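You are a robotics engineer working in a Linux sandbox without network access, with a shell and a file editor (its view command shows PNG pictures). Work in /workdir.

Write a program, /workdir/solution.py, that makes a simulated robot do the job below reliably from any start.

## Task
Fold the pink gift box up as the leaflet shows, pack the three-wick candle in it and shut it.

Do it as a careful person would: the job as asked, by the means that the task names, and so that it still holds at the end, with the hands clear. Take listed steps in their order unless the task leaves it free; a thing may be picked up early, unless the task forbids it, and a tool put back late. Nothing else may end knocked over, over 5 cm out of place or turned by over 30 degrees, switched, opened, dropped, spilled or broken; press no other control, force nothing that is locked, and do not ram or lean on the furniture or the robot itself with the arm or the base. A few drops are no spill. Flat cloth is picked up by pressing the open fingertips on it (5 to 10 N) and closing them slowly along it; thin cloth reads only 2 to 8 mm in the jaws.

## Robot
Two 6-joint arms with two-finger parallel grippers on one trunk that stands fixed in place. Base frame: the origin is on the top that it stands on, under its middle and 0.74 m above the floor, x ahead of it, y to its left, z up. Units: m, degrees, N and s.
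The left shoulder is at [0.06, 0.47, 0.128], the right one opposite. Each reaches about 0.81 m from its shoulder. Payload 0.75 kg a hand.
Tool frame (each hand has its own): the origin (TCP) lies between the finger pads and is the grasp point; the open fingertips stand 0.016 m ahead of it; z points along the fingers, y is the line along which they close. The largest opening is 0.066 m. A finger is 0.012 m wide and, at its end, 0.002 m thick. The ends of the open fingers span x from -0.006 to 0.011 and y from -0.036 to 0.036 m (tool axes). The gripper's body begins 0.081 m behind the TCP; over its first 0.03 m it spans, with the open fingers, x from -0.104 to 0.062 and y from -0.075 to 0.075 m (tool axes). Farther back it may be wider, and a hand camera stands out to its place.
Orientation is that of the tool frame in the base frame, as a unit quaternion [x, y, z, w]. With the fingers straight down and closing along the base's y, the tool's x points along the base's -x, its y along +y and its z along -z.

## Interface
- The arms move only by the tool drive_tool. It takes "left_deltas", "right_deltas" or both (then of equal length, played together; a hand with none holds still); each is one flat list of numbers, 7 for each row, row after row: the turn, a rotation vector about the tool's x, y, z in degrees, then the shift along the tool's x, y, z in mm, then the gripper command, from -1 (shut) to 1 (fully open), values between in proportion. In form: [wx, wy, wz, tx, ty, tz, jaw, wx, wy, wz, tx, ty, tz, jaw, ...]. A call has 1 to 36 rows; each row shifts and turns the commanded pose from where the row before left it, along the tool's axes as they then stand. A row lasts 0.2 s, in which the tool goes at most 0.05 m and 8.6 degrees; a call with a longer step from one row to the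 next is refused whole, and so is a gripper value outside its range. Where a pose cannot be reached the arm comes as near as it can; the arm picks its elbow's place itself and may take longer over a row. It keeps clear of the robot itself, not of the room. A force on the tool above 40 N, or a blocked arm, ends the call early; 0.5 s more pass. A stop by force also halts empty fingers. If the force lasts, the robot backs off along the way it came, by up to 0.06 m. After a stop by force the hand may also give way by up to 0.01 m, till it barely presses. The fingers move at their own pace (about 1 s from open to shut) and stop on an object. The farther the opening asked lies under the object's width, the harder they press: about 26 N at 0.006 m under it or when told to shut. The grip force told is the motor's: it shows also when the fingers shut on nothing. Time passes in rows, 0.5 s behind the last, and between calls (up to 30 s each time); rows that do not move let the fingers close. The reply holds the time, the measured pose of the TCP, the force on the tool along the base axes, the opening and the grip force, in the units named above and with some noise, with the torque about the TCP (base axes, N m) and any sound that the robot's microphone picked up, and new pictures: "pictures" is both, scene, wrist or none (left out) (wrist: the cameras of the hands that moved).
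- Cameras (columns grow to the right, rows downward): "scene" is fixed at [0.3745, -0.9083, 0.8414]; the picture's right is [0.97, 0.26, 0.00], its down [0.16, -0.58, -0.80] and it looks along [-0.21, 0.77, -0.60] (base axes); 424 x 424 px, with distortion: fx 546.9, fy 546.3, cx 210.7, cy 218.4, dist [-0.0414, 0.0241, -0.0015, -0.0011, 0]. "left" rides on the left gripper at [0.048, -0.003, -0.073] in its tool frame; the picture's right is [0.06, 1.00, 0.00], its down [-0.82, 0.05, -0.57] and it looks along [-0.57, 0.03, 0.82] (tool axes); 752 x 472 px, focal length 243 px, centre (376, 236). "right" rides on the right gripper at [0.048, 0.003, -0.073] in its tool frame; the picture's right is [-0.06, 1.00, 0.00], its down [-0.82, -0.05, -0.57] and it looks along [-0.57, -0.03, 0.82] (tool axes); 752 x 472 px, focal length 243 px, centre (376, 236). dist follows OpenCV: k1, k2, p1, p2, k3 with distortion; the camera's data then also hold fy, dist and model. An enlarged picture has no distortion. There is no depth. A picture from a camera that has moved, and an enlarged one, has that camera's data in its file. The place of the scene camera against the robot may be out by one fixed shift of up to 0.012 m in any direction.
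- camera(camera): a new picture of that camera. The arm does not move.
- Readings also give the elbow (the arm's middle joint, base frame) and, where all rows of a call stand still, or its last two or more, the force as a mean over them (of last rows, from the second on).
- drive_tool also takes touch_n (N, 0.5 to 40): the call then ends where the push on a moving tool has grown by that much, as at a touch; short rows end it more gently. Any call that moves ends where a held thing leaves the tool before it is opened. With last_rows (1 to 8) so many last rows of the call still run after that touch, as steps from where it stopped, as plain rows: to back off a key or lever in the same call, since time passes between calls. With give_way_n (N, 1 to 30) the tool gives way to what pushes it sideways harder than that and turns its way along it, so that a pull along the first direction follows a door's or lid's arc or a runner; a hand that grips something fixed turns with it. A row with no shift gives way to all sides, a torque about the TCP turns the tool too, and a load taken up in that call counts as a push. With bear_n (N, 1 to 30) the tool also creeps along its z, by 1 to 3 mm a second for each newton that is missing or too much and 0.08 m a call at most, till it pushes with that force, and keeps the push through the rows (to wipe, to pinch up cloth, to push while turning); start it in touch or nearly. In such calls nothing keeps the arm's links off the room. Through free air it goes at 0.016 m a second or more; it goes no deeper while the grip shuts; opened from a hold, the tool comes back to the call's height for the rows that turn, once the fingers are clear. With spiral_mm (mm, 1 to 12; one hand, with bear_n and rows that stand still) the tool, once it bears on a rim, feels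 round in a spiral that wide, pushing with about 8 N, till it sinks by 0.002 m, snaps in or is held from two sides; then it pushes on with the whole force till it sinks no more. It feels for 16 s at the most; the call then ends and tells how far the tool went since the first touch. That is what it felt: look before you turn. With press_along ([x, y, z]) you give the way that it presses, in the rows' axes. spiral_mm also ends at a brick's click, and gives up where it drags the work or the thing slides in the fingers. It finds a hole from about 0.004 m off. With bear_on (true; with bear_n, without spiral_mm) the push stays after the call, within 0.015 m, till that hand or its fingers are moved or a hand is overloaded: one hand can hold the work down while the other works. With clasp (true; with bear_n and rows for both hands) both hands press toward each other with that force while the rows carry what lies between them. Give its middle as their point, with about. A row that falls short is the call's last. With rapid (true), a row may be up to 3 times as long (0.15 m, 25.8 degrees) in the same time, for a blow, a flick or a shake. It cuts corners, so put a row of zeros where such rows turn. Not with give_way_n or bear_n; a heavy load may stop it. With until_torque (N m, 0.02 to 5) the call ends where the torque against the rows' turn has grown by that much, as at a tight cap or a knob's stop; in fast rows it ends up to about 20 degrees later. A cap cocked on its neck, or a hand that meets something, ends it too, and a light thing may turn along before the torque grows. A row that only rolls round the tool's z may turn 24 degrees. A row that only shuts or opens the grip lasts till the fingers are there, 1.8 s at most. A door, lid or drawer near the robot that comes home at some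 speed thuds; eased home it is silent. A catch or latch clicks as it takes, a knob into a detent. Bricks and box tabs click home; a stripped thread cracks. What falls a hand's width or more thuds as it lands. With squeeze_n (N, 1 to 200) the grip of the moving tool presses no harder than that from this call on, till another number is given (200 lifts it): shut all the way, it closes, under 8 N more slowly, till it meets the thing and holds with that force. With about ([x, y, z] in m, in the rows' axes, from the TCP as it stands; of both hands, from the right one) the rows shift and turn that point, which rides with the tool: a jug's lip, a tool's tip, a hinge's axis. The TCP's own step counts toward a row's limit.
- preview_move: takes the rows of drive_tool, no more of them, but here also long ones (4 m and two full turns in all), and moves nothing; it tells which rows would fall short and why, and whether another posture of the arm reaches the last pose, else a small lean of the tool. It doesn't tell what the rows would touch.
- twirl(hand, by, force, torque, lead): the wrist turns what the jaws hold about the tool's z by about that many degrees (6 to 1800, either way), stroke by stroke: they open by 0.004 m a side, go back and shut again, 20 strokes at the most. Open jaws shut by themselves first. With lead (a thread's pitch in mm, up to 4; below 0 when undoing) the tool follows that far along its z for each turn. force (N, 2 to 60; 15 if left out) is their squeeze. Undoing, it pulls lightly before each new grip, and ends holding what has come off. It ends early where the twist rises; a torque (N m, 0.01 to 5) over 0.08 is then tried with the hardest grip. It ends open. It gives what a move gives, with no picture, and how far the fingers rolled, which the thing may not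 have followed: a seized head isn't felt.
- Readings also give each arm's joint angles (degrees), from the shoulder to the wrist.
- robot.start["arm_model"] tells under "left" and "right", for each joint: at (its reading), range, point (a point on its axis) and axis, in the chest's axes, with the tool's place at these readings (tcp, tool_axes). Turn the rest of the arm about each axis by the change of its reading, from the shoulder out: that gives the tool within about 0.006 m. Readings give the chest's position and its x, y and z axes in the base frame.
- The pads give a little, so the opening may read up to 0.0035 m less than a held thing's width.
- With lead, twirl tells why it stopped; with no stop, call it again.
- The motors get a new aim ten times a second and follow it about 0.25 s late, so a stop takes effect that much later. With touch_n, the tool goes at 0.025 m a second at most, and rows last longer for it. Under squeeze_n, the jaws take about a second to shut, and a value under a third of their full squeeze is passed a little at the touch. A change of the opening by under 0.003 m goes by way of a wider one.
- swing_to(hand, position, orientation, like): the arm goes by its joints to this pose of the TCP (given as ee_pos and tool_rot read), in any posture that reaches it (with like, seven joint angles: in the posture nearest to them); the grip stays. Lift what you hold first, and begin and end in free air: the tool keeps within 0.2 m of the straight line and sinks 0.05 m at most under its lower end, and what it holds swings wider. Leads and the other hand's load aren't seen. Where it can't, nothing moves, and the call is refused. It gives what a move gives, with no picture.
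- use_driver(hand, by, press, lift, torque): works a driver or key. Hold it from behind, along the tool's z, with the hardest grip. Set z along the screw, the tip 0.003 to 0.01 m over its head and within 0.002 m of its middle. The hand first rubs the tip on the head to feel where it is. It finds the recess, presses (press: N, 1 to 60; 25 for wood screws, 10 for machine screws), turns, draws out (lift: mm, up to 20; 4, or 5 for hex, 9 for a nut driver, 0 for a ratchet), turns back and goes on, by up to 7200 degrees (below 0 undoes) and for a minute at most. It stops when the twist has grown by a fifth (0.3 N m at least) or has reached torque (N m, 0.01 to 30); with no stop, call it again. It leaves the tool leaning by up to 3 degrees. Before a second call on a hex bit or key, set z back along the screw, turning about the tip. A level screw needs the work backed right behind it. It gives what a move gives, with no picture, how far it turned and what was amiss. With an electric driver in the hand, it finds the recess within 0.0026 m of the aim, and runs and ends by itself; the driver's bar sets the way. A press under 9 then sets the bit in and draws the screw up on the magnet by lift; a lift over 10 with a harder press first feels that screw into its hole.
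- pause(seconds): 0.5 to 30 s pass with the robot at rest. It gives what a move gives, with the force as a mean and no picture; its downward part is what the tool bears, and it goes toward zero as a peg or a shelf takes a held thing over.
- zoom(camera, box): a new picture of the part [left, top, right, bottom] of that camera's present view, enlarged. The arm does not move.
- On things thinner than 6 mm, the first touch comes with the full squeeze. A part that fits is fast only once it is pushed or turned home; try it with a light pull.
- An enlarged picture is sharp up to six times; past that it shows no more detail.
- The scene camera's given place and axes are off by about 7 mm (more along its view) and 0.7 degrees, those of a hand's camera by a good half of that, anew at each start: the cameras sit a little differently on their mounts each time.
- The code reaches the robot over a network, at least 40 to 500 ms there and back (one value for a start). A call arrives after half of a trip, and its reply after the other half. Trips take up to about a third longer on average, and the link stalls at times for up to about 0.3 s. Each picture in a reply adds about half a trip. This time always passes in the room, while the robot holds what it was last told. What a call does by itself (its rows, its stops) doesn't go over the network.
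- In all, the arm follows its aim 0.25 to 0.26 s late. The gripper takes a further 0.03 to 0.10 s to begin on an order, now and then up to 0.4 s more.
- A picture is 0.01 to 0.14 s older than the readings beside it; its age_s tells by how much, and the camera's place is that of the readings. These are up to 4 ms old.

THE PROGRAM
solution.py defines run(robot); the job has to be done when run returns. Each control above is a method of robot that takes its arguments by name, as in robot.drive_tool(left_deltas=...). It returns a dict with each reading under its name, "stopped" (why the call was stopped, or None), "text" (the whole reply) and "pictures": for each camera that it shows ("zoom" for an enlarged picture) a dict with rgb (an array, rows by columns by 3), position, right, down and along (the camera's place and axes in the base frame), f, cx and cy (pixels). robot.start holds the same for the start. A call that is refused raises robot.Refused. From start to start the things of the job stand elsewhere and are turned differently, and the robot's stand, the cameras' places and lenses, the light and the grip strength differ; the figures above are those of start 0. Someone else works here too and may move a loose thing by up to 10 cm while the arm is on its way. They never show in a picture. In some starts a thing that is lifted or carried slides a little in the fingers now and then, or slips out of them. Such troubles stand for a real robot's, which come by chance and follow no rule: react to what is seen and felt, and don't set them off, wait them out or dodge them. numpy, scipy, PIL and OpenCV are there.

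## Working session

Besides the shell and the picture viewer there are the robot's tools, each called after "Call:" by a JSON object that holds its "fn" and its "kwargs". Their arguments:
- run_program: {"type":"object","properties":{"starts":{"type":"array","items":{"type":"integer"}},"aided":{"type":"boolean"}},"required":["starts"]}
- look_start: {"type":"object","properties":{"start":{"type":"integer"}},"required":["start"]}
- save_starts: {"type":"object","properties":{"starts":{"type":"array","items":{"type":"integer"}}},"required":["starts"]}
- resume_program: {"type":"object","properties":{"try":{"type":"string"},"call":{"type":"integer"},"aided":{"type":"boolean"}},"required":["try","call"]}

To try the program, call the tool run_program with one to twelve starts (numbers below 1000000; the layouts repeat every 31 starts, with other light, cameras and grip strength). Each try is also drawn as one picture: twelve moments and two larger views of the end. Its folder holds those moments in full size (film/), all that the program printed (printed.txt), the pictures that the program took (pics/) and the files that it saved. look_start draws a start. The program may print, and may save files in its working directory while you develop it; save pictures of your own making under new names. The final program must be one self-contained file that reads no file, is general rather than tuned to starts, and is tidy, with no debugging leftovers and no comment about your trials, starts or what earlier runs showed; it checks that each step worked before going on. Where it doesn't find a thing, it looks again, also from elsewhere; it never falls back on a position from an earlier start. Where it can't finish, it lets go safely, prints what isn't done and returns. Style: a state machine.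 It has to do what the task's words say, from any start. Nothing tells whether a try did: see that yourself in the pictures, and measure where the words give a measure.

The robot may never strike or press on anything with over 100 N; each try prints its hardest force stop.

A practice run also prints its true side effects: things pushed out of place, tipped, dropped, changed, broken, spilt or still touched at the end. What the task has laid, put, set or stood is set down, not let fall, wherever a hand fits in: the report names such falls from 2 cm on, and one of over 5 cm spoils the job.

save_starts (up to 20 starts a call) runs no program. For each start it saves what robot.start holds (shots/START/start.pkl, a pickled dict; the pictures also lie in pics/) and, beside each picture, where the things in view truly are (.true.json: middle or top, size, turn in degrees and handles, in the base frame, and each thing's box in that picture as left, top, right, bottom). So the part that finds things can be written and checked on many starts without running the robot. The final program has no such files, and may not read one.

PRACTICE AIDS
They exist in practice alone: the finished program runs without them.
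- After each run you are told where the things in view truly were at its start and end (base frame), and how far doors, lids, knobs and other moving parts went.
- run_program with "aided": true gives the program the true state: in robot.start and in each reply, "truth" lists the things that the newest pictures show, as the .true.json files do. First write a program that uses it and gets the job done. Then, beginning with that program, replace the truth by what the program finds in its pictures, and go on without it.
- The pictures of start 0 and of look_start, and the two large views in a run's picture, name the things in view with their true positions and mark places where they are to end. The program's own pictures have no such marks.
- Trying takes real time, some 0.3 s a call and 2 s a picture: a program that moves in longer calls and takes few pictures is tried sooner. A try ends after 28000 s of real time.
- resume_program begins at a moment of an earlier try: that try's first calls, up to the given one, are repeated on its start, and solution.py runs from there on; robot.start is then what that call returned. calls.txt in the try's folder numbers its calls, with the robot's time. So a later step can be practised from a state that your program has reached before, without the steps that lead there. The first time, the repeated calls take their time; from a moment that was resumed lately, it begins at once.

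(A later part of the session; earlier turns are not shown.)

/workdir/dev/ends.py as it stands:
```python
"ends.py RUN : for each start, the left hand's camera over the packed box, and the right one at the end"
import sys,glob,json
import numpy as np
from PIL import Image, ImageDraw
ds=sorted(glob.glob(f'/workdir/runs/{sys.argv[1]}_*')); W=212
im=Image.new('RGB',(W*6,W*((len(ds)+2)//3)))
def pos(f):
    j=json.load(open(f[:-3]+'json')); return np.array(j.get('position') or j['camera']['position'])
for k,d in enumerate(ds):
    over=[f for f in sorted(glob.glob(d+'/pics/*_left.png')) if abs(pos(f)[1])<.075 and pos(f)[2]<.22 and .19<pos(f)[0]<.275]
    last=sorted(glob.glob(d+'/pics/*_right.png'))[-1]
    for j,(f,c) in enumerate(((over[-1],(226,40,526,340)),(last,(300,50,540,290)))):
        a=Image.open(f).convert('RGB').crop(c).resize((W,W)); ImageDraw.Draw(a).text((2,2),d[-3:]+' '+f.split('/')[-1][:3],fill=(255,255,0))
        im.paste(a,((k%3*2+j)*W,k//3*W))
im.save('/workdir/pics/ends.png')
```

Call:
{"fn": "run_program", "kwargs": {"starts": [273,274,275,276,277,278,279,280,281,282,283,284]}}

```text
start 273: the program ran to its end; ended at 819 s after 412 calls; force stops 0; side effects: none; picture: runs/113_start273/film.png
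truly, at the start (base frame, m): pink gift box middle [0.215, 0.042, 0.002], turned 95.0 degrees; three-wick candle middle [0.182, 0.259, 0.019], turned 90.0 degrees; pink gift box inside top [0.211, 0.042, 0.003], turned 95.0 degrees; pink gift box right inner wall middle [0.199, 0.215, 0.002], turned to -0.0 degrees (shut 90.0, open 0.0); pink gift box right front ear middle [0.284, 0.157, 0.002], turned to -0.0 degrees (shut 90.0, open 0.0); pink gift box right wall top middle [0.201, 0.186, 0.002], turned to -0.0 degrees (shut 90.0, open 0.0); pink gift box right outer wall middle [0.204, 0.156, 0.002], turned to 0.0 degrees (shut 90.0, open 0.0); pink gift box right back ear middle [0.126, 0.142, 0.002], turned to 0.0 degrees (shut 90.0, open 0.0); pink gift box left inner wall middle [0.231, -0.131, 0.002], turned to -0.0 degrees (shut 90.0, open 0.0); pink gift box front wall middle [0.295, 0.05, 0.002], turned to -0.0 degrees (shut 90.0, open 0.0)
truly, at the end (base frame, m): pink gift box left wall top middle [0.216, -0.092, 0.055], turned to 88.6 degrees (shut 90.0, open 0.0); pink gift box right wall top middle [0.216, 0.078, 0.054], turned to 90.3 degrees (shut 90.0, open 0.0); pink gift box left outer wall middle [0.216, -0.096, 0.028], turned to 89.5 degrees (shut 90.0, open 0.0); pink gift box left lid wing middle [0.216, -0.084, 0.033], turned to 88.8 degrees (shut 90.0, open 0.0); pink gift box left inner wall middle [0.216, -0.088, 0.029], turned to 90.7 degrees (shut 90.0, open 0.0); pink gift box right outer wall middle [0.216, 0.082, 0.028], turned to 89.5 degrees (shut 90.0, open 0.0); pink gift box right front ear middle [0.247, 0.078, 0.027], turned to 89.5 degrees (shut 90.0, open 0.0); pink gift box right lid wing middle [0.216, 0.07,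 0.033], turned to 88.8 degrees (shut 90.0, open 0.0); pink gift box right inner wall middle [0.216, 0.074, 0.028], turned to 88.9 degrees (shut 90.0, open 0.0); pink gift box lid middle [0.216, -0.007, 0.052], turned to 91.1 degrees (shut 90.0, open 0.0); pink gift box front wall middle [0.271, -0.007, 0.028], turned to 89.0 degrees (shut 90.0, open 0.0); pink gift box back wall middle [0.163, -0.007, 0.028], turned to 91.4 degrees (shut 90.0, open 0.0)
truly, parts that move: pink gift box right inner wall turns from 90 (shut) to 0 (open) degrees: -0 at the start, -0.1 to 107.2 on the way, 88.9 at the end; pink gift box right front ear turns from 90 (shut) to 0 (open) degrees: -0 at the start, -2.3 to 168.6 on the way, 89.5 at the end; pink gift box right wall top turns from 90 (shut) to 0 (open) degrees: -0 at the start, -0 to 98.1 on the way, 90.3 at the end; pink gift box right outer wall turns from 90 (shut) to 0 (open) degrees: 0 at the start, -0.5 to 90.5 on the way, 89.5 at the end; pink gift box right back ear turns from 90 (shut) to 0 (open) degrees: 0 at the start, -31.2 to 150 on the way, 89.5 at the end; pink gift box left inner wall turns from 90 (shut) to 0 (open) degrees: -0 at the start, -0 to 109.6 on the way, 90.7 at the end; pink gift box front wall turns from 90 (shut) to 0 (open) degrees: -0 at the start, -0 to 137.7 on the way, 89 at the end; pink gift box back wall turns from 90 (shut) to 0 (open) degrees: 0 at the start, -0.1 to 151.2 on the way, 91.4 at the end
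The candle is packed and the box is shut.

start 274: the program ran to its end; ended at 891 s after 429 calls; force stops 0; side effects: none; picture: runs/113_start274/film.png
truly, at the start (base frame, m): pink gift box middle [0.195, -0.021, 0.002], turned 90.0 degrees; three-wick candle middle [0.094, 0.303, 0.017], turned 126.0 degrees; pink gift box inside top [0.191, -0.021, 0.003], turned 90.0 degrees; pink gift box right front ear middle [0.275, 0.087, 0.002], turned to -0.0 degrees (shut 90.0, open 0.0); pink gift box right inner wall middle [0.196, 0.153, 0.002], turned to 0.0 degrees (shut 90.0, open 0.0); pink gift box right wall top middle [0.196, 0.124, 0.002], turned to 0.0 degrees (shut 90.0, open 0.0); pink gift box right outer wall middle [0.196, 0.094, 0.002], turned to -0.0 degrees (shut 90.0, open 0.0); pink gift box left inner wall middle [0.195, -0.195, 0.002], turned to 0.0 degrees (shut 90.0, open 0.0); pink gift box left front ear middle [0.274, -0.13, 0.002], turned to -0.0 degrees (shut 90.0, open 0.0); pink gift box left wall top middle [0.195, -0.166, 0.002], turned to 0.0 degrees (shut 90.0, open 0.0); pink gift box front wall middle [0.276, -0.021, 0.002], turned to 0.0 degrees (shut 90.0, open 0.0); pink gift box left outer wall middle [0.195, -0.136, 0.002], turned to -0.0 degrees (shut 90.0, open 0.0)
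truly, at the end (base frame, m): pink gift box middle [0.215, -0.003, 0.001], turned 90.0 degrees; pink gift box left wall top middle [0.215, -0.088, 0.055], turned to 88.5 degrees (shut 90.0, open 0.0); pink gift box right wall top middle [0.214, 0.083, 0.054], turned to 89.8 degrees (shut 90.0, open 0.0); pink gift box left front ear middle [0.246, -0.088, 0.027], turned to 89.5 degrees (shut 90.0, open 0.0); pink gift box left outer wall middle [0.215, -0.091, 0.028], turned to 89.5 degrees (shut 90.0, open 0.0); pink gift box left lid wing middle [0.215, -0.08, 0.033], turned to 88.8 degrees (shut 90.0, open 0.0); pink gift box left inner wall middle [0.215, -0.084, 0.029], turned to 90.8 degrees (shut 90.0, open 0.0); pink gift box right outer wall middle [0.214, 0.086, 0.028], turned to 89.5 degrees (shut 90.0, open 0.0); pink gift box right front ear middle [0.245, 0.083, 0.027], turned to 89.5 degrees (shut 90.0, open 0.0); pink gift box right lid wing middle [0.214, 0.075, 0.033], turned to 88.8 degrees (shut 90.0, open 0.0); pink gift box right inner wall middle [0.214, 0.079, 0.028], turned to 89.4 degrees (shut 90.0, open 0.0); pink gift box lid middle [0.214, -0.003, 0.052], turned to 91.1 degrees (shut 90.0, open 0.0); pink gift box front wall middle [0.269, -0.003, 0.028], turned to 89.0 degrees (shut 90.0, open 0.0); pink gift box tuck flap middle [0.266, -0.003, 0.027], turned to 88.4 degrees (shut 90.0, open 0.0); pink gift box back wall middle [0.161, -0.003, 0.028], turned to 91.4 degrees (shut 90.0, open 0.0)
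truly, parts that move: pink gift box right front ear turns from 90 (shut) to 0 (open) degrees: -0 at the start, -1.8 to 168.2 on the way, 89.5 at the end; pink gift box right inner wall turns from 90 (shut) to 0 (open) degrees: 0 at the start, 0 to 103.4 on the way, 89.4 at the end; pink gift box right wall top turns from 90 (shut) to 0 (open) degrees: 0 at the start, 0 to 98.9 on the way, 89.8 at the end; pink gift box right outer wall turns from 90 (shut) to 0 (open) degrees: -0 at the start, -0.6 to 90.5 on the way, 89.5 at the end; pink gift box left inner wall turns from 90 (shut) to 0 (open) degrees: 0 at the start, -0.1 to 109.7 on the way, 90.8 at the end; pink gift box left front ear turns from 90 (shut) to 0 (open) degrees: -0 at the start, -25.7 to 164.8 on the way, 89.5 at the end; pink gift box left wall top turns from 90 (shut) to 0 (open) degrees: 0 at the start, 0 to 98.4 on the way, 88.5 at the end; pink gift box front wall turns from 90 (shut) to 0 (open) degrees: 0 at the start, 0 to 137.4 on the way, 89 at the end
The candle is packed and the box is shut.

start 275: the program ran to its end; ended at 953 s after 418 calls; force stops 0; side effects: none; picture: runs/113_start275/film.png
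truly, at the start (base frame, m): pink gift box middle [0.218, -0.014, 0.002], turned 109.0 degrees; three-wick candle middle [0.097, 0.295, 0.017], turned -116.0 degrees; pink gift box inside top [0.214, -0.015, 0.003], turned 109.0 degrees; pink gift box front wall middle [0.294, 0.012, 0.002], turned to 0.0 degrees (shut 90.0, open 0.0); pink gift box left front ear middle [0.328, -0.09, 0.002], turned to -0.0 degrees (shut 90.0, open 0.0); pink gift box left outer wall middle [0.255, -0.122, 0.002], turned to -0.0 degrees (shut 90.0, open 0.0); pink gift box right front ear middle [0.257, 0.115, 0.002], turned to -0.0 degrees (shut 90.0, open 0.0); pink gift box left wall top middle [0.265, -0.151, 0.002], turned to 0.0 degrees (shut 90.0, open 0.0); pink gift box right outer wall middle [0.18, 0.095, 0.002], turned to -0.0 degrees (shut 90.0, open 0.0); pink gift box back wall middle [0.141, -0.04, 0.002], turned to -0.0 degrees (shut 90.0, open 0.0); pink gift box left inner wall middle [0.274, -0.178, 0.002], turned to 0.0 degrees (shut 90.0, open 0.0); pink gift box left back ear middle [0.178, -0.142, 0.002], turned to 0.0 degrees (shut 90.0, open 0.0); pink gift box right wall top middle [0.171, 0.123, 0.002], turned to 0.0 degrees (shut 90.0, open 0.0); pink gift box right back ear middle [0.108, 0.063, 0.002], turned to 0.0 degrees (shut 90.0, open 0.0); pink gift box right inner wall middle [0.161, 0.151, 0.002], turned to 0.0 degrees (shut 90.0, open 0.0); pink gift box lid middle [0.067, -0.065, 0.002], turned to -0.0 degrees (shut 90.0, open 0.0)
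truly, at the end (base frame, m): pink gift box middle [0.216, -0.002, 0.001], turned 89.0 degrees; pink gift box left wall top middle [0.214, -0.087, 0.054], turned to 90.6 degrees (shut 90.0, open 0.0); pink gift box right wall top middle [0.218, 0.083, 0.055], turned to 88.7 degrees (shut 90.0, open 0.0); pink gift box left outer wall middle [0.214, -0.09, 0.028], turned to 89.5 degrees (shut 90.0, open 0.0); pink gift box left lid wing middle [0.214, -0.079, 0.033], turned to 88.8 degrees (shut 90.0, open 0.0); pink gift box left inner wall middle [0.214, -0.083, 0.028], turned to 88.7 degrees (shut 90.0, open 0.0); pink gift box right outer wall middle [0.218, 0.087, 0.028], turned to 89.5 degrees (shut 90.0, open 0.0); pink gift box right front ear middle [0.249, 0.083, 0.027], turned to 89.5 degrees (shut 90.0, open 0.0); pink gift box right lid wing middle [0.218, 0.076, 0.033], turned to 88.8 degrees (shut 90.0, open 0.0); pink gift box right inner wall middle [0.218, 0.08, 0.029], turned to 90.5 degrees (shut 90.0, open 0.0); pink gift box lid middle [0.216, -0.002, 0.052], turned to 91.1 degrees (shut 90.0, open 0.0); pink gift box front wall middle [0.27, -0.003, 0.028], turned to 89.0 degrees (shut 90.0, open 0.0); pink gift box tuck flap middle [0.267, -0.003, 0.027], turned to 88.4 degrees (shut 90.0, open 0.0)
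truly, parts that move: pink gift box front wall turns from 90 (shut) to 0 (open) degrees: 0 at the start, 0 to 137.6 on the way, 89 at the end; pink gift box left front ear turns from 90 (shut) to 0 (open) degrees: -0 at the start, -25.9 to 167.6 on the way, 89.5 at the end; pink gift box left outer wall turns from 90 (shut) to 0 (open) degrees: -0 at the start, -0.1 to 90.5 on the way, 89.5 at the end; pink gift box right front ear turns from 90 (shut) to 0 (open) degrees: -0 at the start, -2 to 165.2 on the way, 89.5 at the end; pink gift box left wall top turns from 90 (shut) to 0 (open) degrees: 0 at the start, 0 to 99.2 on the way, 90.6 at the end; pink gift box right outer wall turns from 90 (shut) to 0 (open) degrees: -0 at the start, -0.8 to 90.5 on the way, 89.5 at the end; pink gift box back wall turns from 90 (shut) to 0 (open) degrees: -0 at the start, -0.1 to 152.8 on the way, 91.4 at the end; pink gift box left inner wall turns from 90 (shut) to 0 (open) degrees: 0 at the start, 0 to 108.4 on the way, 88.7 at the end
The candle is packed and the box is shut.

start 276: the program ran to its end; ended at 861 s after 420 calls; force stops 0; side effects: none; picture: runs/113_start276/film.png
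truly, at the start (base frame, m): pink gift box middle [0.157, -0.032, 0.002], turned 92.0 degrees; three-wick candle middle [0.111, 0.262, 0.017], turned 37.0 degrees; pink gift box inside top [0.153, -0.032, 0.003], turned 92.0 degrees; pink gift box front wall middle [0.237, -0.03, 0.002], turned to 0.0 degrees (shut 90.0, open 0.0); pink gift box left front ear middle [0.239, -0.138, 0.002], turned to -0.0 degrees (shut 90.0, open 0.0); pink gift box right front ear middle [0.233, 0.079, 0.002], turned to -0.0 degrees (shut 90.0, open 0.0); pink gift box left outer wall middle [0.16, -0.147, 0.002], turned to -0.0 degrees (shut 90.0, open 0.0); pink gift box left wall top middle [0.161, -0.177, 0.002], turned to 0.0 degrees (shut 90.0, open 0.0); pink gift box left inner wall middle [0.162, -0.206, 0.002], turned to 0.0 degrees (shut 90.0, open 0.0); pink gift box right outer wall middle [0.154, 0.083, 0.002], turned to -0.0 degrees (shut 90.0, open 0.0); pink gift box right wall top middle [0.153, 0.113, 0.002], turned to 0.0 degrees (shut 90.0, open 0.0); pink gift box right inner wall middle [0.152, 0.142, 0.002], turned to 0.0 degrees (shut 90.0, open 0.0); pink gift box back wall middle [0.076, -0.034, 0.002], turned to -0.0 degrees (shut 90.0, open 0.0); pink gift box left back ear middle [0.081, -0.143, 0.002], turned to 0.0 degrees (shut 90.0, open 0.0); pink gift box right back ear middle [0.075, 0.074, 0.002], turned to 0.0 degrees (shut 90.0, open 0.0); pink gift box lid middle [-0.003, -0.036, 0.002], turned to -0.0 degrees (shut 90.0, open 0.0)
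truly, at the end (base frame, m): pink gift box middle [0.22, -0.006, 0.001], turned 90.0 degrees; pink gift box left wall top middle [0.219, -0.091, 0.054], turned to 90.0 degrees (shut 90.0, open 0.0); pink gift box right wall top middle [0.22, 0.079, 0.054], turned to 90.6 degrees (shut 90.0, open 0.0); pink gift box left outer wall middle [0.219, -0.094, 0.028], turned to 89.5 degrees (shut 90.0, open 0.0); pink gift box left lid wing middle [0.219, -0.083, 0.033], turned to 88.8 degrees (shut 90.0, open 0.0); pink gift box left inner wall middle [0.219, -0.087, 0.028], turned to 89.3 degrees (shut 90.0, open 0.0); pink gift box right front ear middle [0.251, 0.079, 0.027], turned to 89.5 degrees (shut 90.0, open 0.0); pink gift box right outer wall middle [0.22, 0.083, 0.028], turned to 89.5 degrees (shut 90.0, open 0.0); pink gift box right inner wall middle [0.22, 0.076, 0.028], turned to 88.6 degrees (shut 90.0, open 0.0); pink gift box lid middle [0.219, -0.006, 0.052], turned to 91.1 degrees (shut 90.0, open 0.0); pink gift box front wall middle [0.274, -0.006, 0.028], turned to 89.0 degrees (shut 90.0, open 0.0); pink gift box back wall middle [0.166, -0.005, 0.028], turned to 91.4 degrees (shut 90.0, open 0.0)
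truly, parts that move: pink gift box front wall turns from 90 (shut) to 0 (open) degrees: 0 at the start, 0 to 137.3 on the way, 89 at the end; pink gift box left front ear turns from 90 (shut) to 0 (open) degrees: -0 at the start, -26.3 to 168 on the way, 89.5 at the end; pink gift box right front ear turns from 90 (shut) to 0 (open) degrees: -0 at the start, -1.7 to 167.2 on the way, 89.5 at the end; pink gift box left outer wall turns from 90 (shut) to 0 (open) degrees: -0 at the start, -0.1 to 90.5 on the way, 89.5 at the end; pink gift box left wall top turns from 90 (shut) to 0 (open) degrees: 0 at the start, 0 to 98.1 on the way, 90 at the end; pink gift box left inner wall turns from 90 (shut) to 0 (open) degrees: 0 at the start, -0.1 to 108 on the way, 89.3 at the end; pink gift box right outer wall turns from 90 (shut) to 0 (open) degrees: -0 at the start, -0.2 to 90.5 on the way, 89.5 at the end; pink gift box right wall top turns from 90 (shut) to 0 (open) degrees: 0 at the start, 0 to 98.2 on the way, 90.6 at the end
The candle is packed and the box is shut.

start 277: the program ran to its end; ended at 905 s after 416 calls; force stops 0; side effects: none; picture: runs/113_start277/film.png
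truly, at the start (base frame, m): pink gift box middle [0.222, -0.014, 0.002], turned 89.0 degrees; three-wick candle middle [0.108, 0.269, 0.017], turned 28.0 degrees; pink gift box inside top [0.218, -0.014, 0.003], turned 89.0 degrees; pink gift box front wall middle [0.302, -0.014, 0.002], turned to 0.0 degrees (shut 90.0, open 0.0); pink gift box left front ear middle [0.3, -0.123, 0.002], turned to -0.0 degrees (shut 90.0, open 0.0); pink gift box left outer wall middle [0.22, -0.129, 0.002], turned to -0.0 degrees (shut 90.0, open 0.0); pink gift box left wall top middle [0.22, -0.158, 0.002], turned to 0.0 degrees (shut 90.0, open 0.0); pink gift box right front ear middle [0.302, 0.094, 0.002], turned to -0.0 degrees (shut 90.0, open 0.0); pink gift box left inner wall middle [0.22, -0.188, 0.002], turned to 0.0 degrees (shut 90.0, open 0.0); pink gift box right outer wall middle [0.223, 0.101, 0.002], turned to -0.0 degrees (shut 90.0, open 0.0); pink gift box back wall middle [0.141, -0.013, 0.002], turned to -0.0 degrees (shut 90.0, open 0.0); pink gift box left back ear middle [0.141, -0.121, 0.002], turned to 0.0 degrees (shut 90.0, open 0.0); pink gift box right wall top middle [0.223, 0.131, 0.002], turned to 0.0 degrees (shut 90.0, open 0.0); pink gift box right inner wall middle [0.223, 0.161, 0.002], turned to 0.0 degrees (shut 90.0, open 0.0); pink gift box right back ear middle [0.143, 0.096, 0.002], turned to 0.0 degrees (shut 90.0, open 0.0); pink gift box lid middle [0.062, -0.012, 0.002], turned to -0.0 degrees (shut 90.0, open 0.0)
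truly, at the end (base frame, m): pink gift box middle [0.222, -0.003, 0.001], turned 90.0 degrees; pink gift box left wall top middle [0.221, -0.088, 0.055], turned to 88.0 degrees (shut 90.0, open 0.0); pink gift box right wall top middle [0.222, 0.082, 0.054], turned to 90.1 degrees (shut 90.0, open 0.0); pink gift box left outer wall middle [0.221, -0.091, 0.028], turned to 89.5 degrees (shut 90.0, open 0.0); pink gift box right outer wall middle [0.222, 0.086, 0.028], turned to 89.5 degrees (shut 90.0, open 0.0); pink gift box left inner wall middle [0.221, -0.084, 0.029], turned to 91.3 degrees (shut 90.0, open 0.0); pink gift box right inner wall middle [0.222, 0.079, 0.028], turned to 89.1 degrees (shut 90.0, open 0.0); pink gift box lid middle [0.221, -0.003, 0.052], turned to 91.1 degrees (shut 90.0, open 0.0); pink gift box front wall middle [0.276, -0.003, 0.028], turned to 89.0 degrees (shut 90.0, open 0.0); pink gift box tuck flap middle [0.273, -0.003, 0.027], turned to 88.4 degrees (shut 90.0, open 0.0); pink gift box back wall middle [0.168, -0.003, 0.028], turned to 91.4 degrees (shut 90.0, open 0.0)
truly, parts that move: pink gift box front wall turns from 90 (shut) to 0 (open) degrees: 0 at the start, -0.1 to 137.6 on the way, 89 at the end; pink gift box left front ear turns from 90 (shut) to 0 (open) degrees: -0 at the start, -26.1 to 166.4 on the way, 89.5 at the end; pink gift box left outer wall turns from 90 (shut) to 0 (open) degrees: -0 at the start, -0.1 to 90.5 on the way, 89.5 at the end; pink gift box left wall top turns from 90 (shut) to 0 (open) degrees: 0 at the start, 0 to 93.3 on the way, 88 at the end; pink gift box right front ear turns from 90 (shut) to 0 (open) degrees: -0 at the start, -1.9 to 161.2 on the way, 89.5 at the end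; pink gift box left inner wall turns from 90 (shut) to 0 (open) degrees: 0 at the start, -0.1 to 109.4 on the way, 91.3 at the end; pink gift box right outer wall turns from 90 (shut) to 0 (open) degrees: -0 at the start, -0.1 to 90.5 on the way, 89.5 at the end; pink gift box back wall turns from 90 (shut) to 0 (open) degrees: -0 at the start, -0 to 152.1 on the way, 91.4 at the end
The candle is packed and the box is shut.

start 278: the program ran to its end; ended at 873 s after 465 calls; force stops 0; side effects: none; picture: runs/113_start278/film.png
truly, at the start (base frame, m): pink gift box middle [0.161, -0.074, 0.002], turned 87.0 degrees; three-wick candle middle [0.099, 0.256, 0.017], turned -150.0 degrees; pink gift box inside top [0.157, -0.074, 0.003], turned 87.0 degrees; pink gift box front wall middle [0.241, -0.079, 0.002], turned to 0.0 degrees (shut 90.0, open 0.0); pink gift box left front ear middle [0.234, -0.187, 0.002], turned to -0.0 degrees (shut 90.0, open 0.0); pink gift box right front ear middle [0.247, 0.029, 0.002], turned to -0.0 degrees (shut 90.0, open 0.0); pink gift box right inner wall middle [0.171, 0.099, 0.002], turned to 0.0 degrees (shut 90.0, open 0.0); pink gift box right wall top middle [0.17, 0.07, 0.002], turned to 0.0 degrees (shut 90.0, open 0.0); pink gift box right outer wall middle [0.168, 0.04, 0.002], turned to -0.0 degrees (shut 90.0, open 0.0); pink gift box left outer wall middle [0.154, -0.189, 0.002], turned to -0.0 degrees (shut 90.0, open 0.0); pink gift box left wall top middle [0.153, -0.219, 0.002], turned to 0.0 degrees (shut 90.0, open 0.0); pink gift box left inner wall middle [0.151, -0.248, 0.002], turned to 0.0 degrees (shut 90.0, open 0.0); pink gift box back wall middle [0.081, -0.07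, 0.002], turned to -0.0 degrees (shut 90.0, open 0.0); pink gift box left back ear middle [0.076, -0.178, 0.002], turned to 0.0 degrees (shut 90.0, open 0.0); pink gift box lid middle [0.002, -0.065, 0.002], turned to -0.0 degrees (shut 90.0, open 0.0); pink gift box left lid wing middle [-0.005, -0.161, 0.002], turned to 0.0 degrees (shut 90.0, open 0.0)
truly, at the end (base frame, m): pink gift box middle [0.214, -0.005, 0.001], turned 90.0 degrees; pink gift box left wall top middle [0.214, -0.09, 0.055], turned to 88.8 degrees (shut 90.0, open 0.0); pink gift box right wall top middle [0.215, 0.08, 0.054], turned to 90.0 degrees (shut 90.0, open 0.0); pink gift box left front ear middle [0.245, -0.09, 0.027], turned to 89.5 degrees (shut 90.0, open 0.0); pink gift box left outer wall middle [0.214, -0.093, 0.028], turned to 89.5 degrees (shut 90.0, open 0.0); pink gift box left lid wing middle [0.214, -0.082, 0.033], turned to 88.8 degrees (shut 90.0, open 0.0); pink gift box left inner wall middle [0.214, -0.086, 0.029], turned to 90.4 degrees (shut 90.0, open 0.0); pink gift box right outer wall middle [0.215, 0.084, 0.028], turned to 89.5 degrees (shut 90.0, open 0.0); pink gift box right front ear middle [0.246, 0.08, 0.027], turned to 89.5 degrees (shut 90.0, open 0.0); pink gift box right lid wing middle [0.215, 0.072, 0.033], turned to 88.8 degrees (shut 90.0, open 0.0); pink gift box right inner wall middle [0.215, 0.076, 0.028], turned to 89.2 degrees (shut 90.0, open 0.0); pink gift box lid middle [0.214, -0.005, 0.052], turned to 91.1 degrees (shut 90.0, open 0.0); pink gift box front wall middle [0.269, -0.005, 0.028], turned to 89.0 degrees (shut 90.0, open 0.0); pink gift box tuck flap middle [0.266, -0.005, 0.027], turned to 88.4 degrees (shut 90.0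, open 0.0); pink gift box back wall middle [0.161, -0.005, 0.028], turned to 91.4 degrees (shut 90.0, open 0.0)
truly, parts that move: pink gift box front wall turns from 90 (shut) to 0 (open) degrees: 0 at the start, 0 to 136.9 on the way, 89 at the end; pink gift box left front ear turns from 90 (shut) to 0 (open) degrees: -0 at the start, -26.6 to 167 on the way, 89.5 at the end; pink gift box right front ear turns from 90 (shut) to 0 (open) degrees: -0 at the start, -1.4 to 167.9 on the way, 89.5 at the end; pink gift box right inner wall turns from 90 (shut) to 0 (open) degrees: 0 at the start, 0 to 107.9 on the way, 89.2 at the end; pink gift box right wall top turns from 90 (shut) to 0 (open) degrees: 0 at the start, 0 to 98.1 on the way, 90 at the end; pink gift box right outer wall turns from 90 (shut) to 0 (open) degrees: -0 at the start, -0.8 to 90.5 on the way, 89.5 at the end; pink gift box left outer wall turns from 90 (shut) to 0 (open) degrees: -0 at the start, -0.1 to 90.5 on the way, 89.5 at the end; pink gift box left wall top turns from 90 (shut) to 0 (open) degrees: 0 at the start, 0 to 98.4 on the way, 88.8 at the end
The candle is packed and the box is shut.

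start 279: the program ran to its end; ended at 848 s after 417 calls; force stops 0; side effects: none; picture: runs/113_start279/film.png
truly, at the start (base frame, m): pink gift box middle [0.174, -0.029, 0.002], turned 104.0 degrees; three-wick candle middle [0.165, 0.278, 0.017], turned 38.0 degrees; pink gift box inside top [0.17, -0.03, 0.003], turned 104.0 degrees; pink gift box left front ear middle [0.276, -0.116, 0.002], turned to -0.0 degrees (shut 90.0, open 0.0); pink gift box front wall middle [0.251, -0.01, 0.002], turned to 0.0 degrees (shut 90.0, open 0.0); pink gift box left outer wall middle [0.201, -0.141, 0.002], turned to -0.0 degrees (shut 90.0, open 0.0); pink gift box left wall top middle [0.208, -0.17, 0.002], turned to 0.0 degrees (shut 90.0, open 0.0); pink gift box right front ear middle [0.225, 0.095, 0.002], turned to -0.0 degrees (shut 90.0, open 0.0); pink gift box left inner wall middle [0.215, -0.199, 0.002], turned to 0.0 degrees (shut 90.0, open 0.0); pink gift box right outer wall middle [0.146, 0.082, 0.002], turned to -0.0 degrees (shut 90.0, open 0.0); pink gift box left back ear middle [0.122, -0.154, 0.002], turned to 0.0 degrees (shut 90.0, open 0.0); pink gift box back wall middle [0.095, -0.049, 0.002], turned to -0.0 degrees (shut 90.0, open 0.0); pink gift box right wall top middle [0.139, 0.111, 0.002], turned to 0.0 degrees (shut 90.0, open 0.0); pink gift box right inner wall middle [0.132, 0.14, 0.002], turned to 0.0 degrees (shut 90.0, open 0.0); pink gift box right back ear middle [0.071, 0.057, 0.002], turned to 0.0 degrees (shut 90.0, open 0.0); pink gift box left lid wing middle [0.041, -0.161, 0.002], turned to 0.0 degrees (shut 90.0, open 0.0)
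truly, at the end (base frame, m): pink gift box middle [0.214, -0.004, 0.001], turned 88.0 degrees; pink gift box left wall top middle [0.212, -0.09, 0.054], turned to 89.6 degrees (shut 90.0, open 0.0); pink gift box right wall top middle [0.217, 0.081, 0.055], turned to 88.7 degrees (shut 90.0, open 0.0); pink gift box left front ear middle [0.243, -0.09, 0.027], turned to 89.5 degrees (shut 90.0, open 0.0); pink gift box left outer wall middle [0.212, -0.093, 0.028], turned to 89.5 degrees (shut 90.0, open 0.0); pink gift box left inner wall middle [0.212, -0.086, 0.028], turned to 89.6 degrees (shut 90.0, open 0.0); pink gift box right outer wall middle [0.217, 0.084, 0.028], turned to 89.5 degrees (shut 90.0, open 0.0); pink gift box right front ear middle [0.248, 0.08, 0.027], turned to 89.5 degrees (shut 90.0, open 0.0); pink gift box right lid wing middle [0.216, 0.073, 0.033], turned to 88.8 degrees (shut 90.0, open 0.0); pink gift box right inner wall middle [0.217, 0.077, 0.029], turned to 90.6 degrees (shut 90.0, open 0.0); pink gift box lid middle [0.214, -0.004, 0.052], turned to 91.1 degrees (shut 90.0, open 0.0); pink gift box front wall middle [0.269, -0.006, 0.028], turned to 89.0 degrees (shut 90.0, open 0.0); pink gift box tuck flap middle [0.266, -0.006, 0.027], turned to 88.4 degrees (shut 90.0, open 0.0); pink gift box back wall middle [0.161, -0.003, 0.028], turned to 91.4 degrees (shut 90.0, open 0.0)
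truly, parts that move: pink gift box left front ear turns from 90 (shut) to 0 (open) degrees: -0 at the start, -26 to 163.1 on the way, 89.5 at the end; pink gift box front wall turns from 90 (shut) to 0 (open) degrees: 0 at the start, 0 to 136.9 on the way, 89 at the end; pink gift box left outer wall turns from 90 (shut) to 0 (open) degrees: -0 at the start, -0.1 to 90.5 on the way, 89.5 at the end; pink gift box left wall top turns from 90 (shut) to 0 (open) degrees: 0 at the start, 0 to 98.8 on the way, 89.6 at the end; pink gift box right front ear turns from 90 (shut) to 0 (open) degrees: -0 at the start, -1.7 to 169.2 on the way, 89.5 at the end; pink gift box left inner wall turns from 90 (shut) to 0 (open) degrees: 0 at the start, 0 to 108 on the way, 89.6 at the end; pink gift box right outer wall turns from 90 (shut) to 0 (open) degrees: -0 at the start, -0.6 to 90.5 on the way, 89.5 at the end; pink gift box left back ear turns from 90 (shut) to 0 (open) degrees: 0 at the start, -36.5 to 151.5 on the way, 89.5 at the end
The candle is packed and the box is shut.

start 280: the program ran to its end; ended at 921 s after 410 calls; force stops 0; side effects: none; picture: runs/113_start280/film.png
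truly, at the start (base frame, m): pink gift box middle [0.188, -0.005, 0.002], turned 80.0 degrees; three-wick candle middle [0.121, 0.293, 0.017], turned -174.0 degrees; pink gift box inside top [0.184, -0.004, 0.003], turned 80.0 degrees; pink gift box front wall middle [0.267, -0.018, 0.002], turned to 0.0 degrees (shut 90.0, open 0.0); pink gift box right front ear middle [0.284, 0.089, 0.002], turned to -0.0 degrees (shut 90.0, open 0.0); pink gift box right outer wall middle [0.207, 0.109, 0.002], turned to -0.0 degrees (shut 90.0, open 0.0); pink gift box right wall top middle [0.211, 0.138, 0.002], turned to 0.0 degrees (shut 90.0, open 0.0); pink gift box left front ear middle [0.248, -0.125, 0.002], turned to -0.0 degrees (shut 90.0, open 0.0); pink gift box right inner wall middle [0.216, 0.167, 0.002], turned to 0.0 degrees (shut 90.0, open 0.0); pink gift box back wall middle [0.108, 0.009, 0.002], turned to -0.0 degrees (shut 90.0, open 0.0); pink gift box left outer wall middle [0.169, -0.118, 0.002], turned to -0.0 degrees (shut 90.0, open 0.0); pink gift box right back ear middle [0.127, 0.115, 0.002], turned to 0.0 degrees (shut 90.0, open 0.0); pink gift box left wall top middle [0.164, -0.148, 0.002], turned to 0.0 degrees (shut 90.0, open 0.0); pink gift box left back ear middle [0.092, -0.099, 0.002], turned to 0.0 degrees (shut 90.0, open 0.0); pink gift box left inner wall middle [0.159, -0.177, 0.002], turned to 0.0 degrees (shut 90.0, open 0.0); pink gift box lid middle [0.03, 0.022, 0.002], turned to -0.0 degrees (shut 90.0, open 0.0)
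truly, at the end (base frame, m): pink gift box middle [0.211, -0.01, 0.001], turned 89.0 degrees; pink gift box left wall top middle [0.209, -0.095, 0.054], turned to 91.4 degrees (shut 90.0, open 0.0); pink gift box right wall top middle [0.212, 0.075, 0.055], turned to 89.1 degrees (shut 90.0, open 0.0); pink gift box left outer wall middle [0.209, -0.098, 0.028], turned to 89.5 degrees (shut 90.0, open 0.0); pink gift box left lid wing middle [0.209, -0.087, 0.033], turned to 88.8 degrees (shut 90.0, open 0.0); pink gift box left inner wall middle [0.209, -0.091, 0.028], turned to 87.8 degrees (shut 90.0, open 0.0); pink gift box right outer wall middle [0.212, 0.079, 0.028], turned to 89.5 degrees (shut 90.0, open 0.0); pink gift box right front ear middle [0.243, 0.075, 0.027], turned to 89.5 degrees (shut 90.0, open 0.0); pink gift box right inner wall middle [0.212, 0.071, 0.029], turned to 90.2 degrees (shut 90.0, open 0.0); pink gift box lid middle [0.21, -0.01, 0.052], turned to 91.1 degrees (shut 90.0, open 0.0); pink gift box front wall middle [0.265, -0.011, 0.028], turned to 89.0 degrees (shut 90.0, open 0.0); pink gift box tuck flap middle [0.262, -0.011, 0.027], turned to 88.4 degrees (shut 90.0, open 0.0); pink gift box back wall middle [0.157, -0.009, 0.028], turned to 91.4 degrees (shut 90.0, open 0.0)
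truly, parts that move: pink gift box front wall turns from 90 (shut) to 0 (open) degrees: 0 at the start, 0 to 137.7 on the way, 89 at the end; pink gift box right front ear turns from 90 (shut) to 0 (open) degrees: -0 at the start, -2.1 to 167.1 on the way, 89.5 at the end; pink gift box right outer wall turns from 90 (shut) to 0 (open) degrees: -0 at the start, -0.4 to 90.5 on the way, 89.5 at the end; pink gift box right wall top turns from 90 (shut) to 0 (open) degrees: 0 at the start, 0 to 97.4 on the way, 89.1 at the end; pink gift box left front ear turns from 90 (shut) to 0 (open) degrees: -0 at the start, -25.9 to 166.4 on the way, 89.5 at the end; pink gift box right inner wall turns from 90 (shut) to 0 (open) degrees: 0 at the start, -0.1 to 102.9 on the way, 90.2 at the end; pink gift box back wall turns from 90 (shut) to 0 (open) degrees: -0 at the start, -0 to 152.6 on the way, 91.4 at the end; pink gift box left outer wall turns from 90 (shut) to 0 (open) degrees: -0 at the start, -0.1 to 90.5 on the way, 89.5 at the end
The candle is packed and the box is shut.

start 281: the program ran to its end; ended at 783 s after 404 calls; force stops 0; side effects: none; picture: runs/113_start281/film.png
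truly, at the start (base frame, m): pink gift box middle [0.148, 0.005, 0.002], turned 113.0 degrees; three-wick candle middle [0.073, 0.298, 0.017], turned -142.0 degrees; pink gift box inside top [0.144, 0.003, 0.003], turned 113.0 degrees; pink gift box right front ear middle [0.178, 0.135, 0.002], turned to -0.0 degrees (shut 90.0, open 0.0); pink gift box left inner wall middle [0.215, -0.156, 0.002], turned to 0.0 degrees (shut 90.0, open 0.0); pink gift box right inner wall middle [0.08, 0.165, 0.002], turned to 0.0 degrees (shut 90.0, open 0.0); pink gift box left wall top middle [0.204, -0.129, 0.002], turned to 0.0 degrees (shut 90.0, open 0.0); pink gift box right wall top middle [0.091, 0.138, 0.002], turned to 0.0 degrees (shut 90.0, open 0.0)
truly, at the end (base frame, m): pink gift box middle [0.212, -0.007, 0.001], turned 91.0 degrees; pink gift box left wall top middle [0.214, -0.092, 0.054], turned to 90.4 degrees (shut 90.0, open 0.0); pink gift box right wall top middle [0.21, 0.078, 0.054], turned to 91.0 degrees (shut 90.0, open 0.0); pink gift box left outer wall middle [0.214, -0.095, 0.028], turned to 89.5 degrees (shut 90.0, open 0.0); pink gift box left front ear middle [0.245, -0.091, 0.027], turned to 89.5 degrees (shut 90.0, open 0.0); pink gift box left lid wing middle [0.214, -0.084, 0.033], turned to 88.8 degrees (shut 90.0, open 0.0); pink gift box left inner wall middle [0.214, -0.088, 0.028], turned to 88.9 degrees (shut 90.0, open 0.0); pink gift box right outer wall middle [0.21, 0.082, 0.028], turned to 89.5 degrees (shut 90.0, open 0.0); pink gift box right lid wing middle [0.21, 0.071, 0.033], turned to 88.8 degrees (shut 90.0, open 0.0); pink gift box right inner wall middle [0.21, 0.075, 0.028], turned to 88.2 degrees (shut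 90.0, open 0.0); pink gift box lid middle [0.212, -0.007, 0.052], turned to 91.1 degrees (shut 90.0, open 0.0); pink gift box front wall middle [0.266, -0.006, 0.028], turned to 89.0 degrees (shut 90.0, open 0.0); pink gift box tuck flap middle [0.263, -0.006, 0.027], turned to 88.4 degrees (shut 90.0, open 0.0); pink gift box back wall middle [0.159, -0.008, 0.028], turned to 91.4 degrees (shut 90.0, open 0.0)
truly, parts that move: pink gift box right front ear turns from 90 (shut) to 0 (open) degrees: -0 at the start, -1.8 to 164.7 on the way, 89.5 at the end; pink gift box left inner wall turns from 90 (shut) to 0 (open) degrees: 0 at the start, 0 to 100.7 on the way, 88.9 at the end; pink gift box right inner wall turns from 90 (shut) to 0 (open) degrees: 0 at the start, 0 to 108.8 on the way, 88.2 at the end; pink gift box left wall top turns from 90 (shut) to 0 (open) degrees: 0 at the start, 0 to 98.1 on the way, 90.4 at the end; pink gift box right wall top turns from 90 (shut) to 0 (open) degrees: 0 at the start, 0 to 98.6 on the way, 91 at the end; pink gift box front wall turns from 90 (shut) to 0 (open) degrees: 0 at the start, 0 to 137.3 on the way, 89 at the end; pink gift box right outer wall turns from 90 (shut) to 0 (open) degrees: -0 at the start, -0.6 to 90.5 on the way, 89.5 at the end; pink gift box right back ear turns from 90 (shut) to 0 (open) degrees: 0 at the start, -41.8 to 155 on the way, 89.5 at the end
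The candle is packed and the box is shut.

start 282: the program ran to its end; ended at 830 s after 406 calls; force stops 0; side effects: none; picture: runs/113_start282/film.png
truly, at the start (base frame, m): pink gift box middle [0.131, 0.004, 0.002], turned 99.0 degrees; three-wick candle middle [0.195, 0.259, 0.017], turned -40.0 degrees; pink gift box front wall middle [0.21, 0.017, 0.002], turned to 0.0 degrees (shut 90.0, open 0.0); pink gift box left front ear middle [0.227, -0.09, 0.002], turned to -0.0 degrees (shut 90.0, open 0.0); pink gift box right front ear middle [0.192, 0.124, 0.002], turned to -0.0 degrees (shut 90.0, open 0.0); pink gift box left outer wall middle [0.15, -0.109, 0.002], turned to -0.0 degrees (shut 90.0, open 0.0); pink gift box left wall top middle [0.155, -0.139, 0.002], turned to 0.0 degrees (shut 90.0, open 0.0); pink gift box left inner wall middle [0.159, -0.167, 0.002], turned to 0.0 degrees (shut 90.0, open 0.0); pink gift box right outer wall middle [0.112, 0.118, 0.002], turned to -0.0 degrees (shut 90.0, open 0.0); pink gift box back wall middle [0.052, -0.009, 0.002], turned to -0.0 degrees (shut 90.0, open 0.0); pink gift box right wall top middle [0.108, 0.147, 0.002], turned to 0.0 degrees (shut 90.0, open 0.0); pink gift box right inner wall middle [0.103, 0.176, 0.002], turned to 0.0 degrees (shut 90.0, open 0.0); pink gift box right back ear middle [0.035, 0.099, 0.002], turned to 0.0 degrees (shut 90.0, open 0.0); pink gift box lid middle [-0.026, -0.021, 0.002], turned to -0.0 degrees (shut 90.0, open 0.0); pink gift box left lid wing middle [-0.012, -0.117, 0.002], turned to 0.0 degrees (shut 90.0, open 0.0); pink gift box right lid wing middle [-0.043, 0.073, 0.002], turned to 0.0 degrees (shut 90.0, open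 0.0)
truly, at the end (base frame, m): pink gift box middle [0.219, -0.004, 0.001], turned 89.0 degrees; pink gift box left wall top middle [0.219, -0.089, 0.054], turned to 90.0 degrees (shut 90.0, open 0.0); pink gift box right wall top middle [0.22, 0.081, 0.054], turned to 90.5 degrees (shut 90.0, open 0.0); pink gift box left front ear middle [0.25, -0.089, 0.027], turned to 89.5 degrees (shut 90.0, open 0.0); pink gift box left outer wall middle [0.219, -0.093, 0.028], turned to 89.5 degrees (shut 90.0, open 0.0); pink gift box right outer wall middle [0.22, 0.085, 0.028], turned to 89.5 degrees (shut 90.0, open 0.0); pink gift box left lid wing middle [0.219, -0.081, 0.033], turned to 88.8 degrees (shut 90.0, open 0.0); pink gift box left inner wall middle [0.219, -0.085, 0.028], turned to 89.2 degrees (shut 90.0, open 0.0); pink gift box right lid wing middle [0.22, 0.073, 0.033], turned to 88.8 degrees (shut 90.0, open 0.0); pink gift box right inner wall middle [0.22, 0.077, 0.028], turned to 88.7 degrees (shut 90.0, open 0.0); pink gift box lid middle [0.219, -0.004, 0.052], turned to 91.1 degrees (shut 90.0, open 0.0); pink gift box front wall middle [0.274, -0.004, 0.028], turned to 89.0 degrees (shut 90.0, open 0.0); pink gift box tuck flap middle [0.271, -0.004, 0.027], turned to 88.4 degrees (shut 90.0, open 0.0); pink gift box back wall middle [0.166, -0.003, 0.028], turned to 91.4 degrees (shut 90.0, open 0.0)
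truly, parts that move: pink gift box front wall turns from 90 (shut) to 0 (open) degrees: 0 at the start, 0 to 137.5 on the way, 89 at the end; pink gift box left front ear turns from 90 (shut) to 0 (open) degrees: -0 at the start, -26.4 to 165.5 on the way, 89.5 at the end; pink gift box right front ear turns from 90 (shut) to 0 (open) degrees: -0 at the start, -1.9 to 168.1 on the way, 89.5 at the end; pink gift box left outer wall turns from 90 (shut) to 0 (open) degrees: -0 at the start, -0.1 to 90.5 on the way, 89.5 at the end; pink gift box left wall top turns from 90 (shut) to 0 (open) degrees: 0 at the start, 0 to 99.1 on the way, 90 at the end; pink gift box left inner wall turns from 90 (shut) to 0 (open) degrees: 0 at the start, 0 to 104.3 on the way, 89.2 at the end; pink gift box right outer wall turns from 90 (shut) to 0 (open) degrees: -0 at the start, -0.6 to 90.5 on the way, 89.5 at the end; pink gift box back wall turns from 90 (shut) to 0 (open) degrees: -0 at the start, -0 to 151.8 on the way, 91.4 at the end
The candle is packed and the box is shut.

start 283: the program ran to its end; ended at 880 s after 452 calls; force stops 0; side effects: none; picture: runs/113_start283/film.png
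truly, at the start (base frame, m): pink gift box middle [0.222, -0.018, 0.002], turned 64.0 degrees; three-wick candle middle [0.202, 0.263, 0.017], turned -61.0 degrees; pink gift box inside top [0.219, -0.017, 0.003], turned 64.0 degrees; pink gift box front wall middle [0.294, -0.053, 0.002], turned to 0.0 degrees (shut 90.0, open 0.0); pink gift box right front ear middle [0.341, 0.045, 0.002], turned to -0.0 degrees (shut 90.0, open 0.0); pink gift box left front ear middle [0.246, -0.15, 0.002], turned to -0.0 degrees (shut 90.0, open 0.0); pink gift box right outer wall middle [0.272, 0.085, 0.002], turned to -0.0 degrees (shut 90.0, open 0.0); pink gift box left outer wall middle [0.172, -0.122, 0.002], turned to -0.0 degrees (shut 90.0, open 0.0); pink gift box back wall middle [0.15, 0.017, 0.002], turned to -0.0 degrees (shut 90.0, open 0.0); pink gift box right wall top middle [0.285, 0.112, 0.002], turned to 0.0 degrees (shut 90.0, open 0.0); pink gift box left wall top middle [0.159, -0.149, 0.002], turned to 0.0 degrees (shut 90.0, open 0.0); pink gift box right back ear middle [0.198, 0.114, 0.002], turned to 0.0 degrees (shut 90.0, open 0.0); pink gift box right inner wall middle [0.298, 0.138, 0.002], turned to 0.0 degrees (shut 90.0, open 0.0); pink gift box left back ear middle [0.104, -0.081, 0.002], turned to 0.0 degrees (shut 90.0, open 0.0); pink gift box left inner wall middle [0.146, -0.175, 0.002], turned to 0.0 degrees (shut 90.0, open 0.0); pink gift box lid middle [0.079, 0.051, 0.002], turned to -0.0 degrees (shut 90.0, open 0.0)
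truly, at the end (base frame, m): pink gift box middle [0.217, -0.01, 0.001], turned 90.0 degrees; pink gift box left wall top middle [0.216, -0.095, 0.054], turned to 90.6 degrees (shut 90.0, open 0.0); pink gift box right wall top middle [0.217, 0.075, 0.054], turned to 89.9 degrees (shut 90.0, open 0.0); pink gift box left outer wall middle [0.216, -0.099, 0.028], turned to 89.5 degrees (shut 90.0, open 0.0); pink gift box left lid wing middle [0.216, -0.087, 0.033], turned to 88.8 degrees (shut 90.0, open 0.0); pink gift box left inner wall middle [0.216, -0.091, 0.028], turned to 88.7 degrees (shut 90.0, open 0.0); pink gift box right outer wall middle [0.217, 0.078, 0.028], turned to 89.5 degrees (shut 90.0, open 0.0); pink gift box right inner wall middle [0.217, 0.071, 0.028], turned to 89.3 degrees (shut 90.0, open 0.0); pink gift box lid middle [0.216, -0.01, 0.052], turned to 91.1 degrees (shut 90.0, open 0.0); pink gift box front wall middle [0.271, -0.01, 0.028], turned to 89.0 degrees (shut 90.0, open 0.0); pink gift box back wall middle [0.163, -0.01, 0.028], turned to 91.4 degrees (shut 90.0, open 0.0)
truly, parts that move: pink gift box front wall turns from 90 (shut) to 0 (open) degrees: 0 at the start, 0 to 137.4 on the way, 89 at the end; pink gift box right front ear turns from 90 (shut) to 0 (open) degrees: -0 at the start, -1.8 to 163.7 on the way, 89.5 at the end; pink gift box left front ear turns from 90 (shut) to 0 (open) degrees: -0 at the start, -26.1 to 165.2 on the way, 89.5 at the end; pink gift box right outer wall turns from 90 (shut) to 0 (open) degrees: -0 at the start, -0.7 to 90.5 on the way, 89.5 at the end; pink gift box left outer wall turns from 90 (shut) to 0 (open) degrees: -0 at the start, -0.1 to 90.5 on the way, 89.5 at the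 end; pink gift box back wall turns from 90 (shut) to 0 (open) degrees: -0 at the start, -0.1 to 152.3 on the way, 91.4 at the end; pink gift box right wall top turns from 90 (shut) to 0 (open) degrees: 0 at the start, 0 to 99 on the way, 89.9 at the end; pink gift box left wall top turns from 90 (shut) to 0 (open) degrees: 0 at the start, 0 to 98.7 on the way, 90.6 at the end
pack_candle: the candle has slid in the fingers
The candle is packed and the box is shut.

start 284: the program ran to its end; ended at 865 s after 420 calls; force stops 0; side effects: none; picture: runs/113_start284/film.png
truly, at the start (base frame, m): pink gift box middle [0.183, 0.041, 0.002], turned 54.0 degrees; three-wick candle middle [0.11, 0.261, 0.019], turned -103.0 degrees; pink gift box inside top [0.18, 0.043, 0.003], turned 54.0 degrees; pink gift box right inner wall middle [0.286, 0.182, 0.002], turned to -0.0 degrees (shut 90.0, open 0.0); pink gift box right wall top middle [0.268, 0.158, 0.002], turned to -0.0 degrees (shut 90.0, open 0.0); pink gift box right back ear middle [0.183, 0.175, 0.002], turned to 0.0 degrees (shut 90.0, open 0.0); pink gift box right outer wall middle [0.251, 0.134, 0.002], turned to 0.0 degrees (shut 90.0, open 0.0); pink gift box right lid wing middle [0.11, 0.213, 0.002], turned to -0.1 degrees (shut 90.0, open 0.0); pink gift box right front ear middle [0.311, 0.082, 0.002], turned to 0.0 degrees (shut 90.0, open 0.0)
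truly, at the end (base frame, m): pink gift box middle [0.212, -0.01, 0.001], turned 90.0 degrees; pink gift box left wall top middle [0.212, -0.096, 0.055], turned to 88.3 degrees (shut 90.0, open 0.0); pink gift box right wall top middle [0.213, 0.075, 0.054], turned to 91.0 degrees (shut 90.0, open 0.0); pink gift box left outer wall middle [0.212, -0.099, 0.028], turned to 89.5 degrees (shut 90.0, open 0.0); pink gift box left lid wing middle [0.212, -0.088, 0.033], turned to 88.8 degrees (shut 90.0, open 0.0); pink gift box left inner wall middle [0.212, -0.092, 0.029], turned to 91.0 degrees (shut 90.0, open 0.0); pink gift box right outer wall middle [0.213, 0.078, 0.028], turned to 89.5 degrees (shut 90.0, open 0.0); pink gift box right front ear middle [0.243, 0.075, 0.027], turned to 89.5 degrees (shut 90.0, open 0.0); pink gift box right lid wing middle [0.212, 0.067, 0.033], turned to 88.8 degrees (shut 90.0, open 0.0); pink gift box right inner wall middle [0.213, 0.071, 0.028], turned to 88.2 degrees (shut 90.0, open 0.0); pink gift box lid middle [0.212, -0.01, 0.052], turned to 91.1 degrees (shut 90.0, open 0.0); pink gift box front wall middle [0.267, -0.011, 0.028], turned to 89.0 degrees (shut 90.0, open 0.0); pink gift box tuck flap middle [0.264, -0.011, 0.027], turned to 88.4 degrees (shut 90.0, open 0.0); pink gift box back wall middle [0.159, -0.01, 0.028], turned to 91.4 degrees (shut 90.0, open 0.0)
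truly, parts that move: pink gift box right inner wall turns from 90 (shut) to 0 (open) degrees: -0 at the start, -0 to 109.2 on the way, 88.2 at the end; pink gift box right wall top turns from 90 (shut) to 0 (open) degrees: -0 at the start, -0 to 95.5 on the way, 91 at the end; pink gift box right back ear turns from 90 (shut) to 0 (open) degrees: 0 at the start, -50.3 to 147.4 on the way, 89.5 at the end; pink gift box right outer wall turns from 90 (shut) to 0 (open) degrees: 0 at the start, -0.5 to 90.5 on the way, 89.5 at the end; pink gift box right lid wing turns from 90 (shut) to 0 (open) degrees: -0.1 at the start, -0.1 to 164.4 on the way, 88.8 at the end; pink gift box right front ear turns from 90 (shut) to 0 (open) degrees: 0 at the start, -1.9 to 168.4 on the way, 89.5 at the end; pink gift box back wall turns from 90 (shut) to 0 (open) degrees: -0 at the start, -0.1 to 153.3 on the way, 91.4 at the end; pink gift box lid turns from 90 (shut) to 0 (open) degrees: -0 at the start, -2.9 to 91.2 on the way, 91.1 at the end
The candle is packed and the box is shut.
```

```bash
cd /workdir; for i in $(seq 273 284); do echo "== $i: $(cat runs/113_start$i/printed.txt | tr '\n' '|')"; done; python3 dev/ends.py 113; cmp solution.py sol_112.py && cmp solution.py runs/113_start284/solution.py && echo same
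```

```text
== 273: The candle is packed and the box is shut.|
== 274: The candle is packed and the box is shut.|
== 275: The candle is packed and the box is shut.|
== 276: The candle is packed and the box is shut.|
== 277: The candle is packed and the box is shut.|
== 278: The candle is packed and the box is shut.|
== 279: The candle is packed and the box is shut.|
== 280: The candle is packed and the box is shut.|
== 281: The candle is packed and the box is shut.|
== 282: The candle is packed and the box is shut.|
== 283: pack_candle: the candle has slid in the fingers|The candle is packed and the box is shut.|
== 284: The candle is packed and the box is shut.|
same
```

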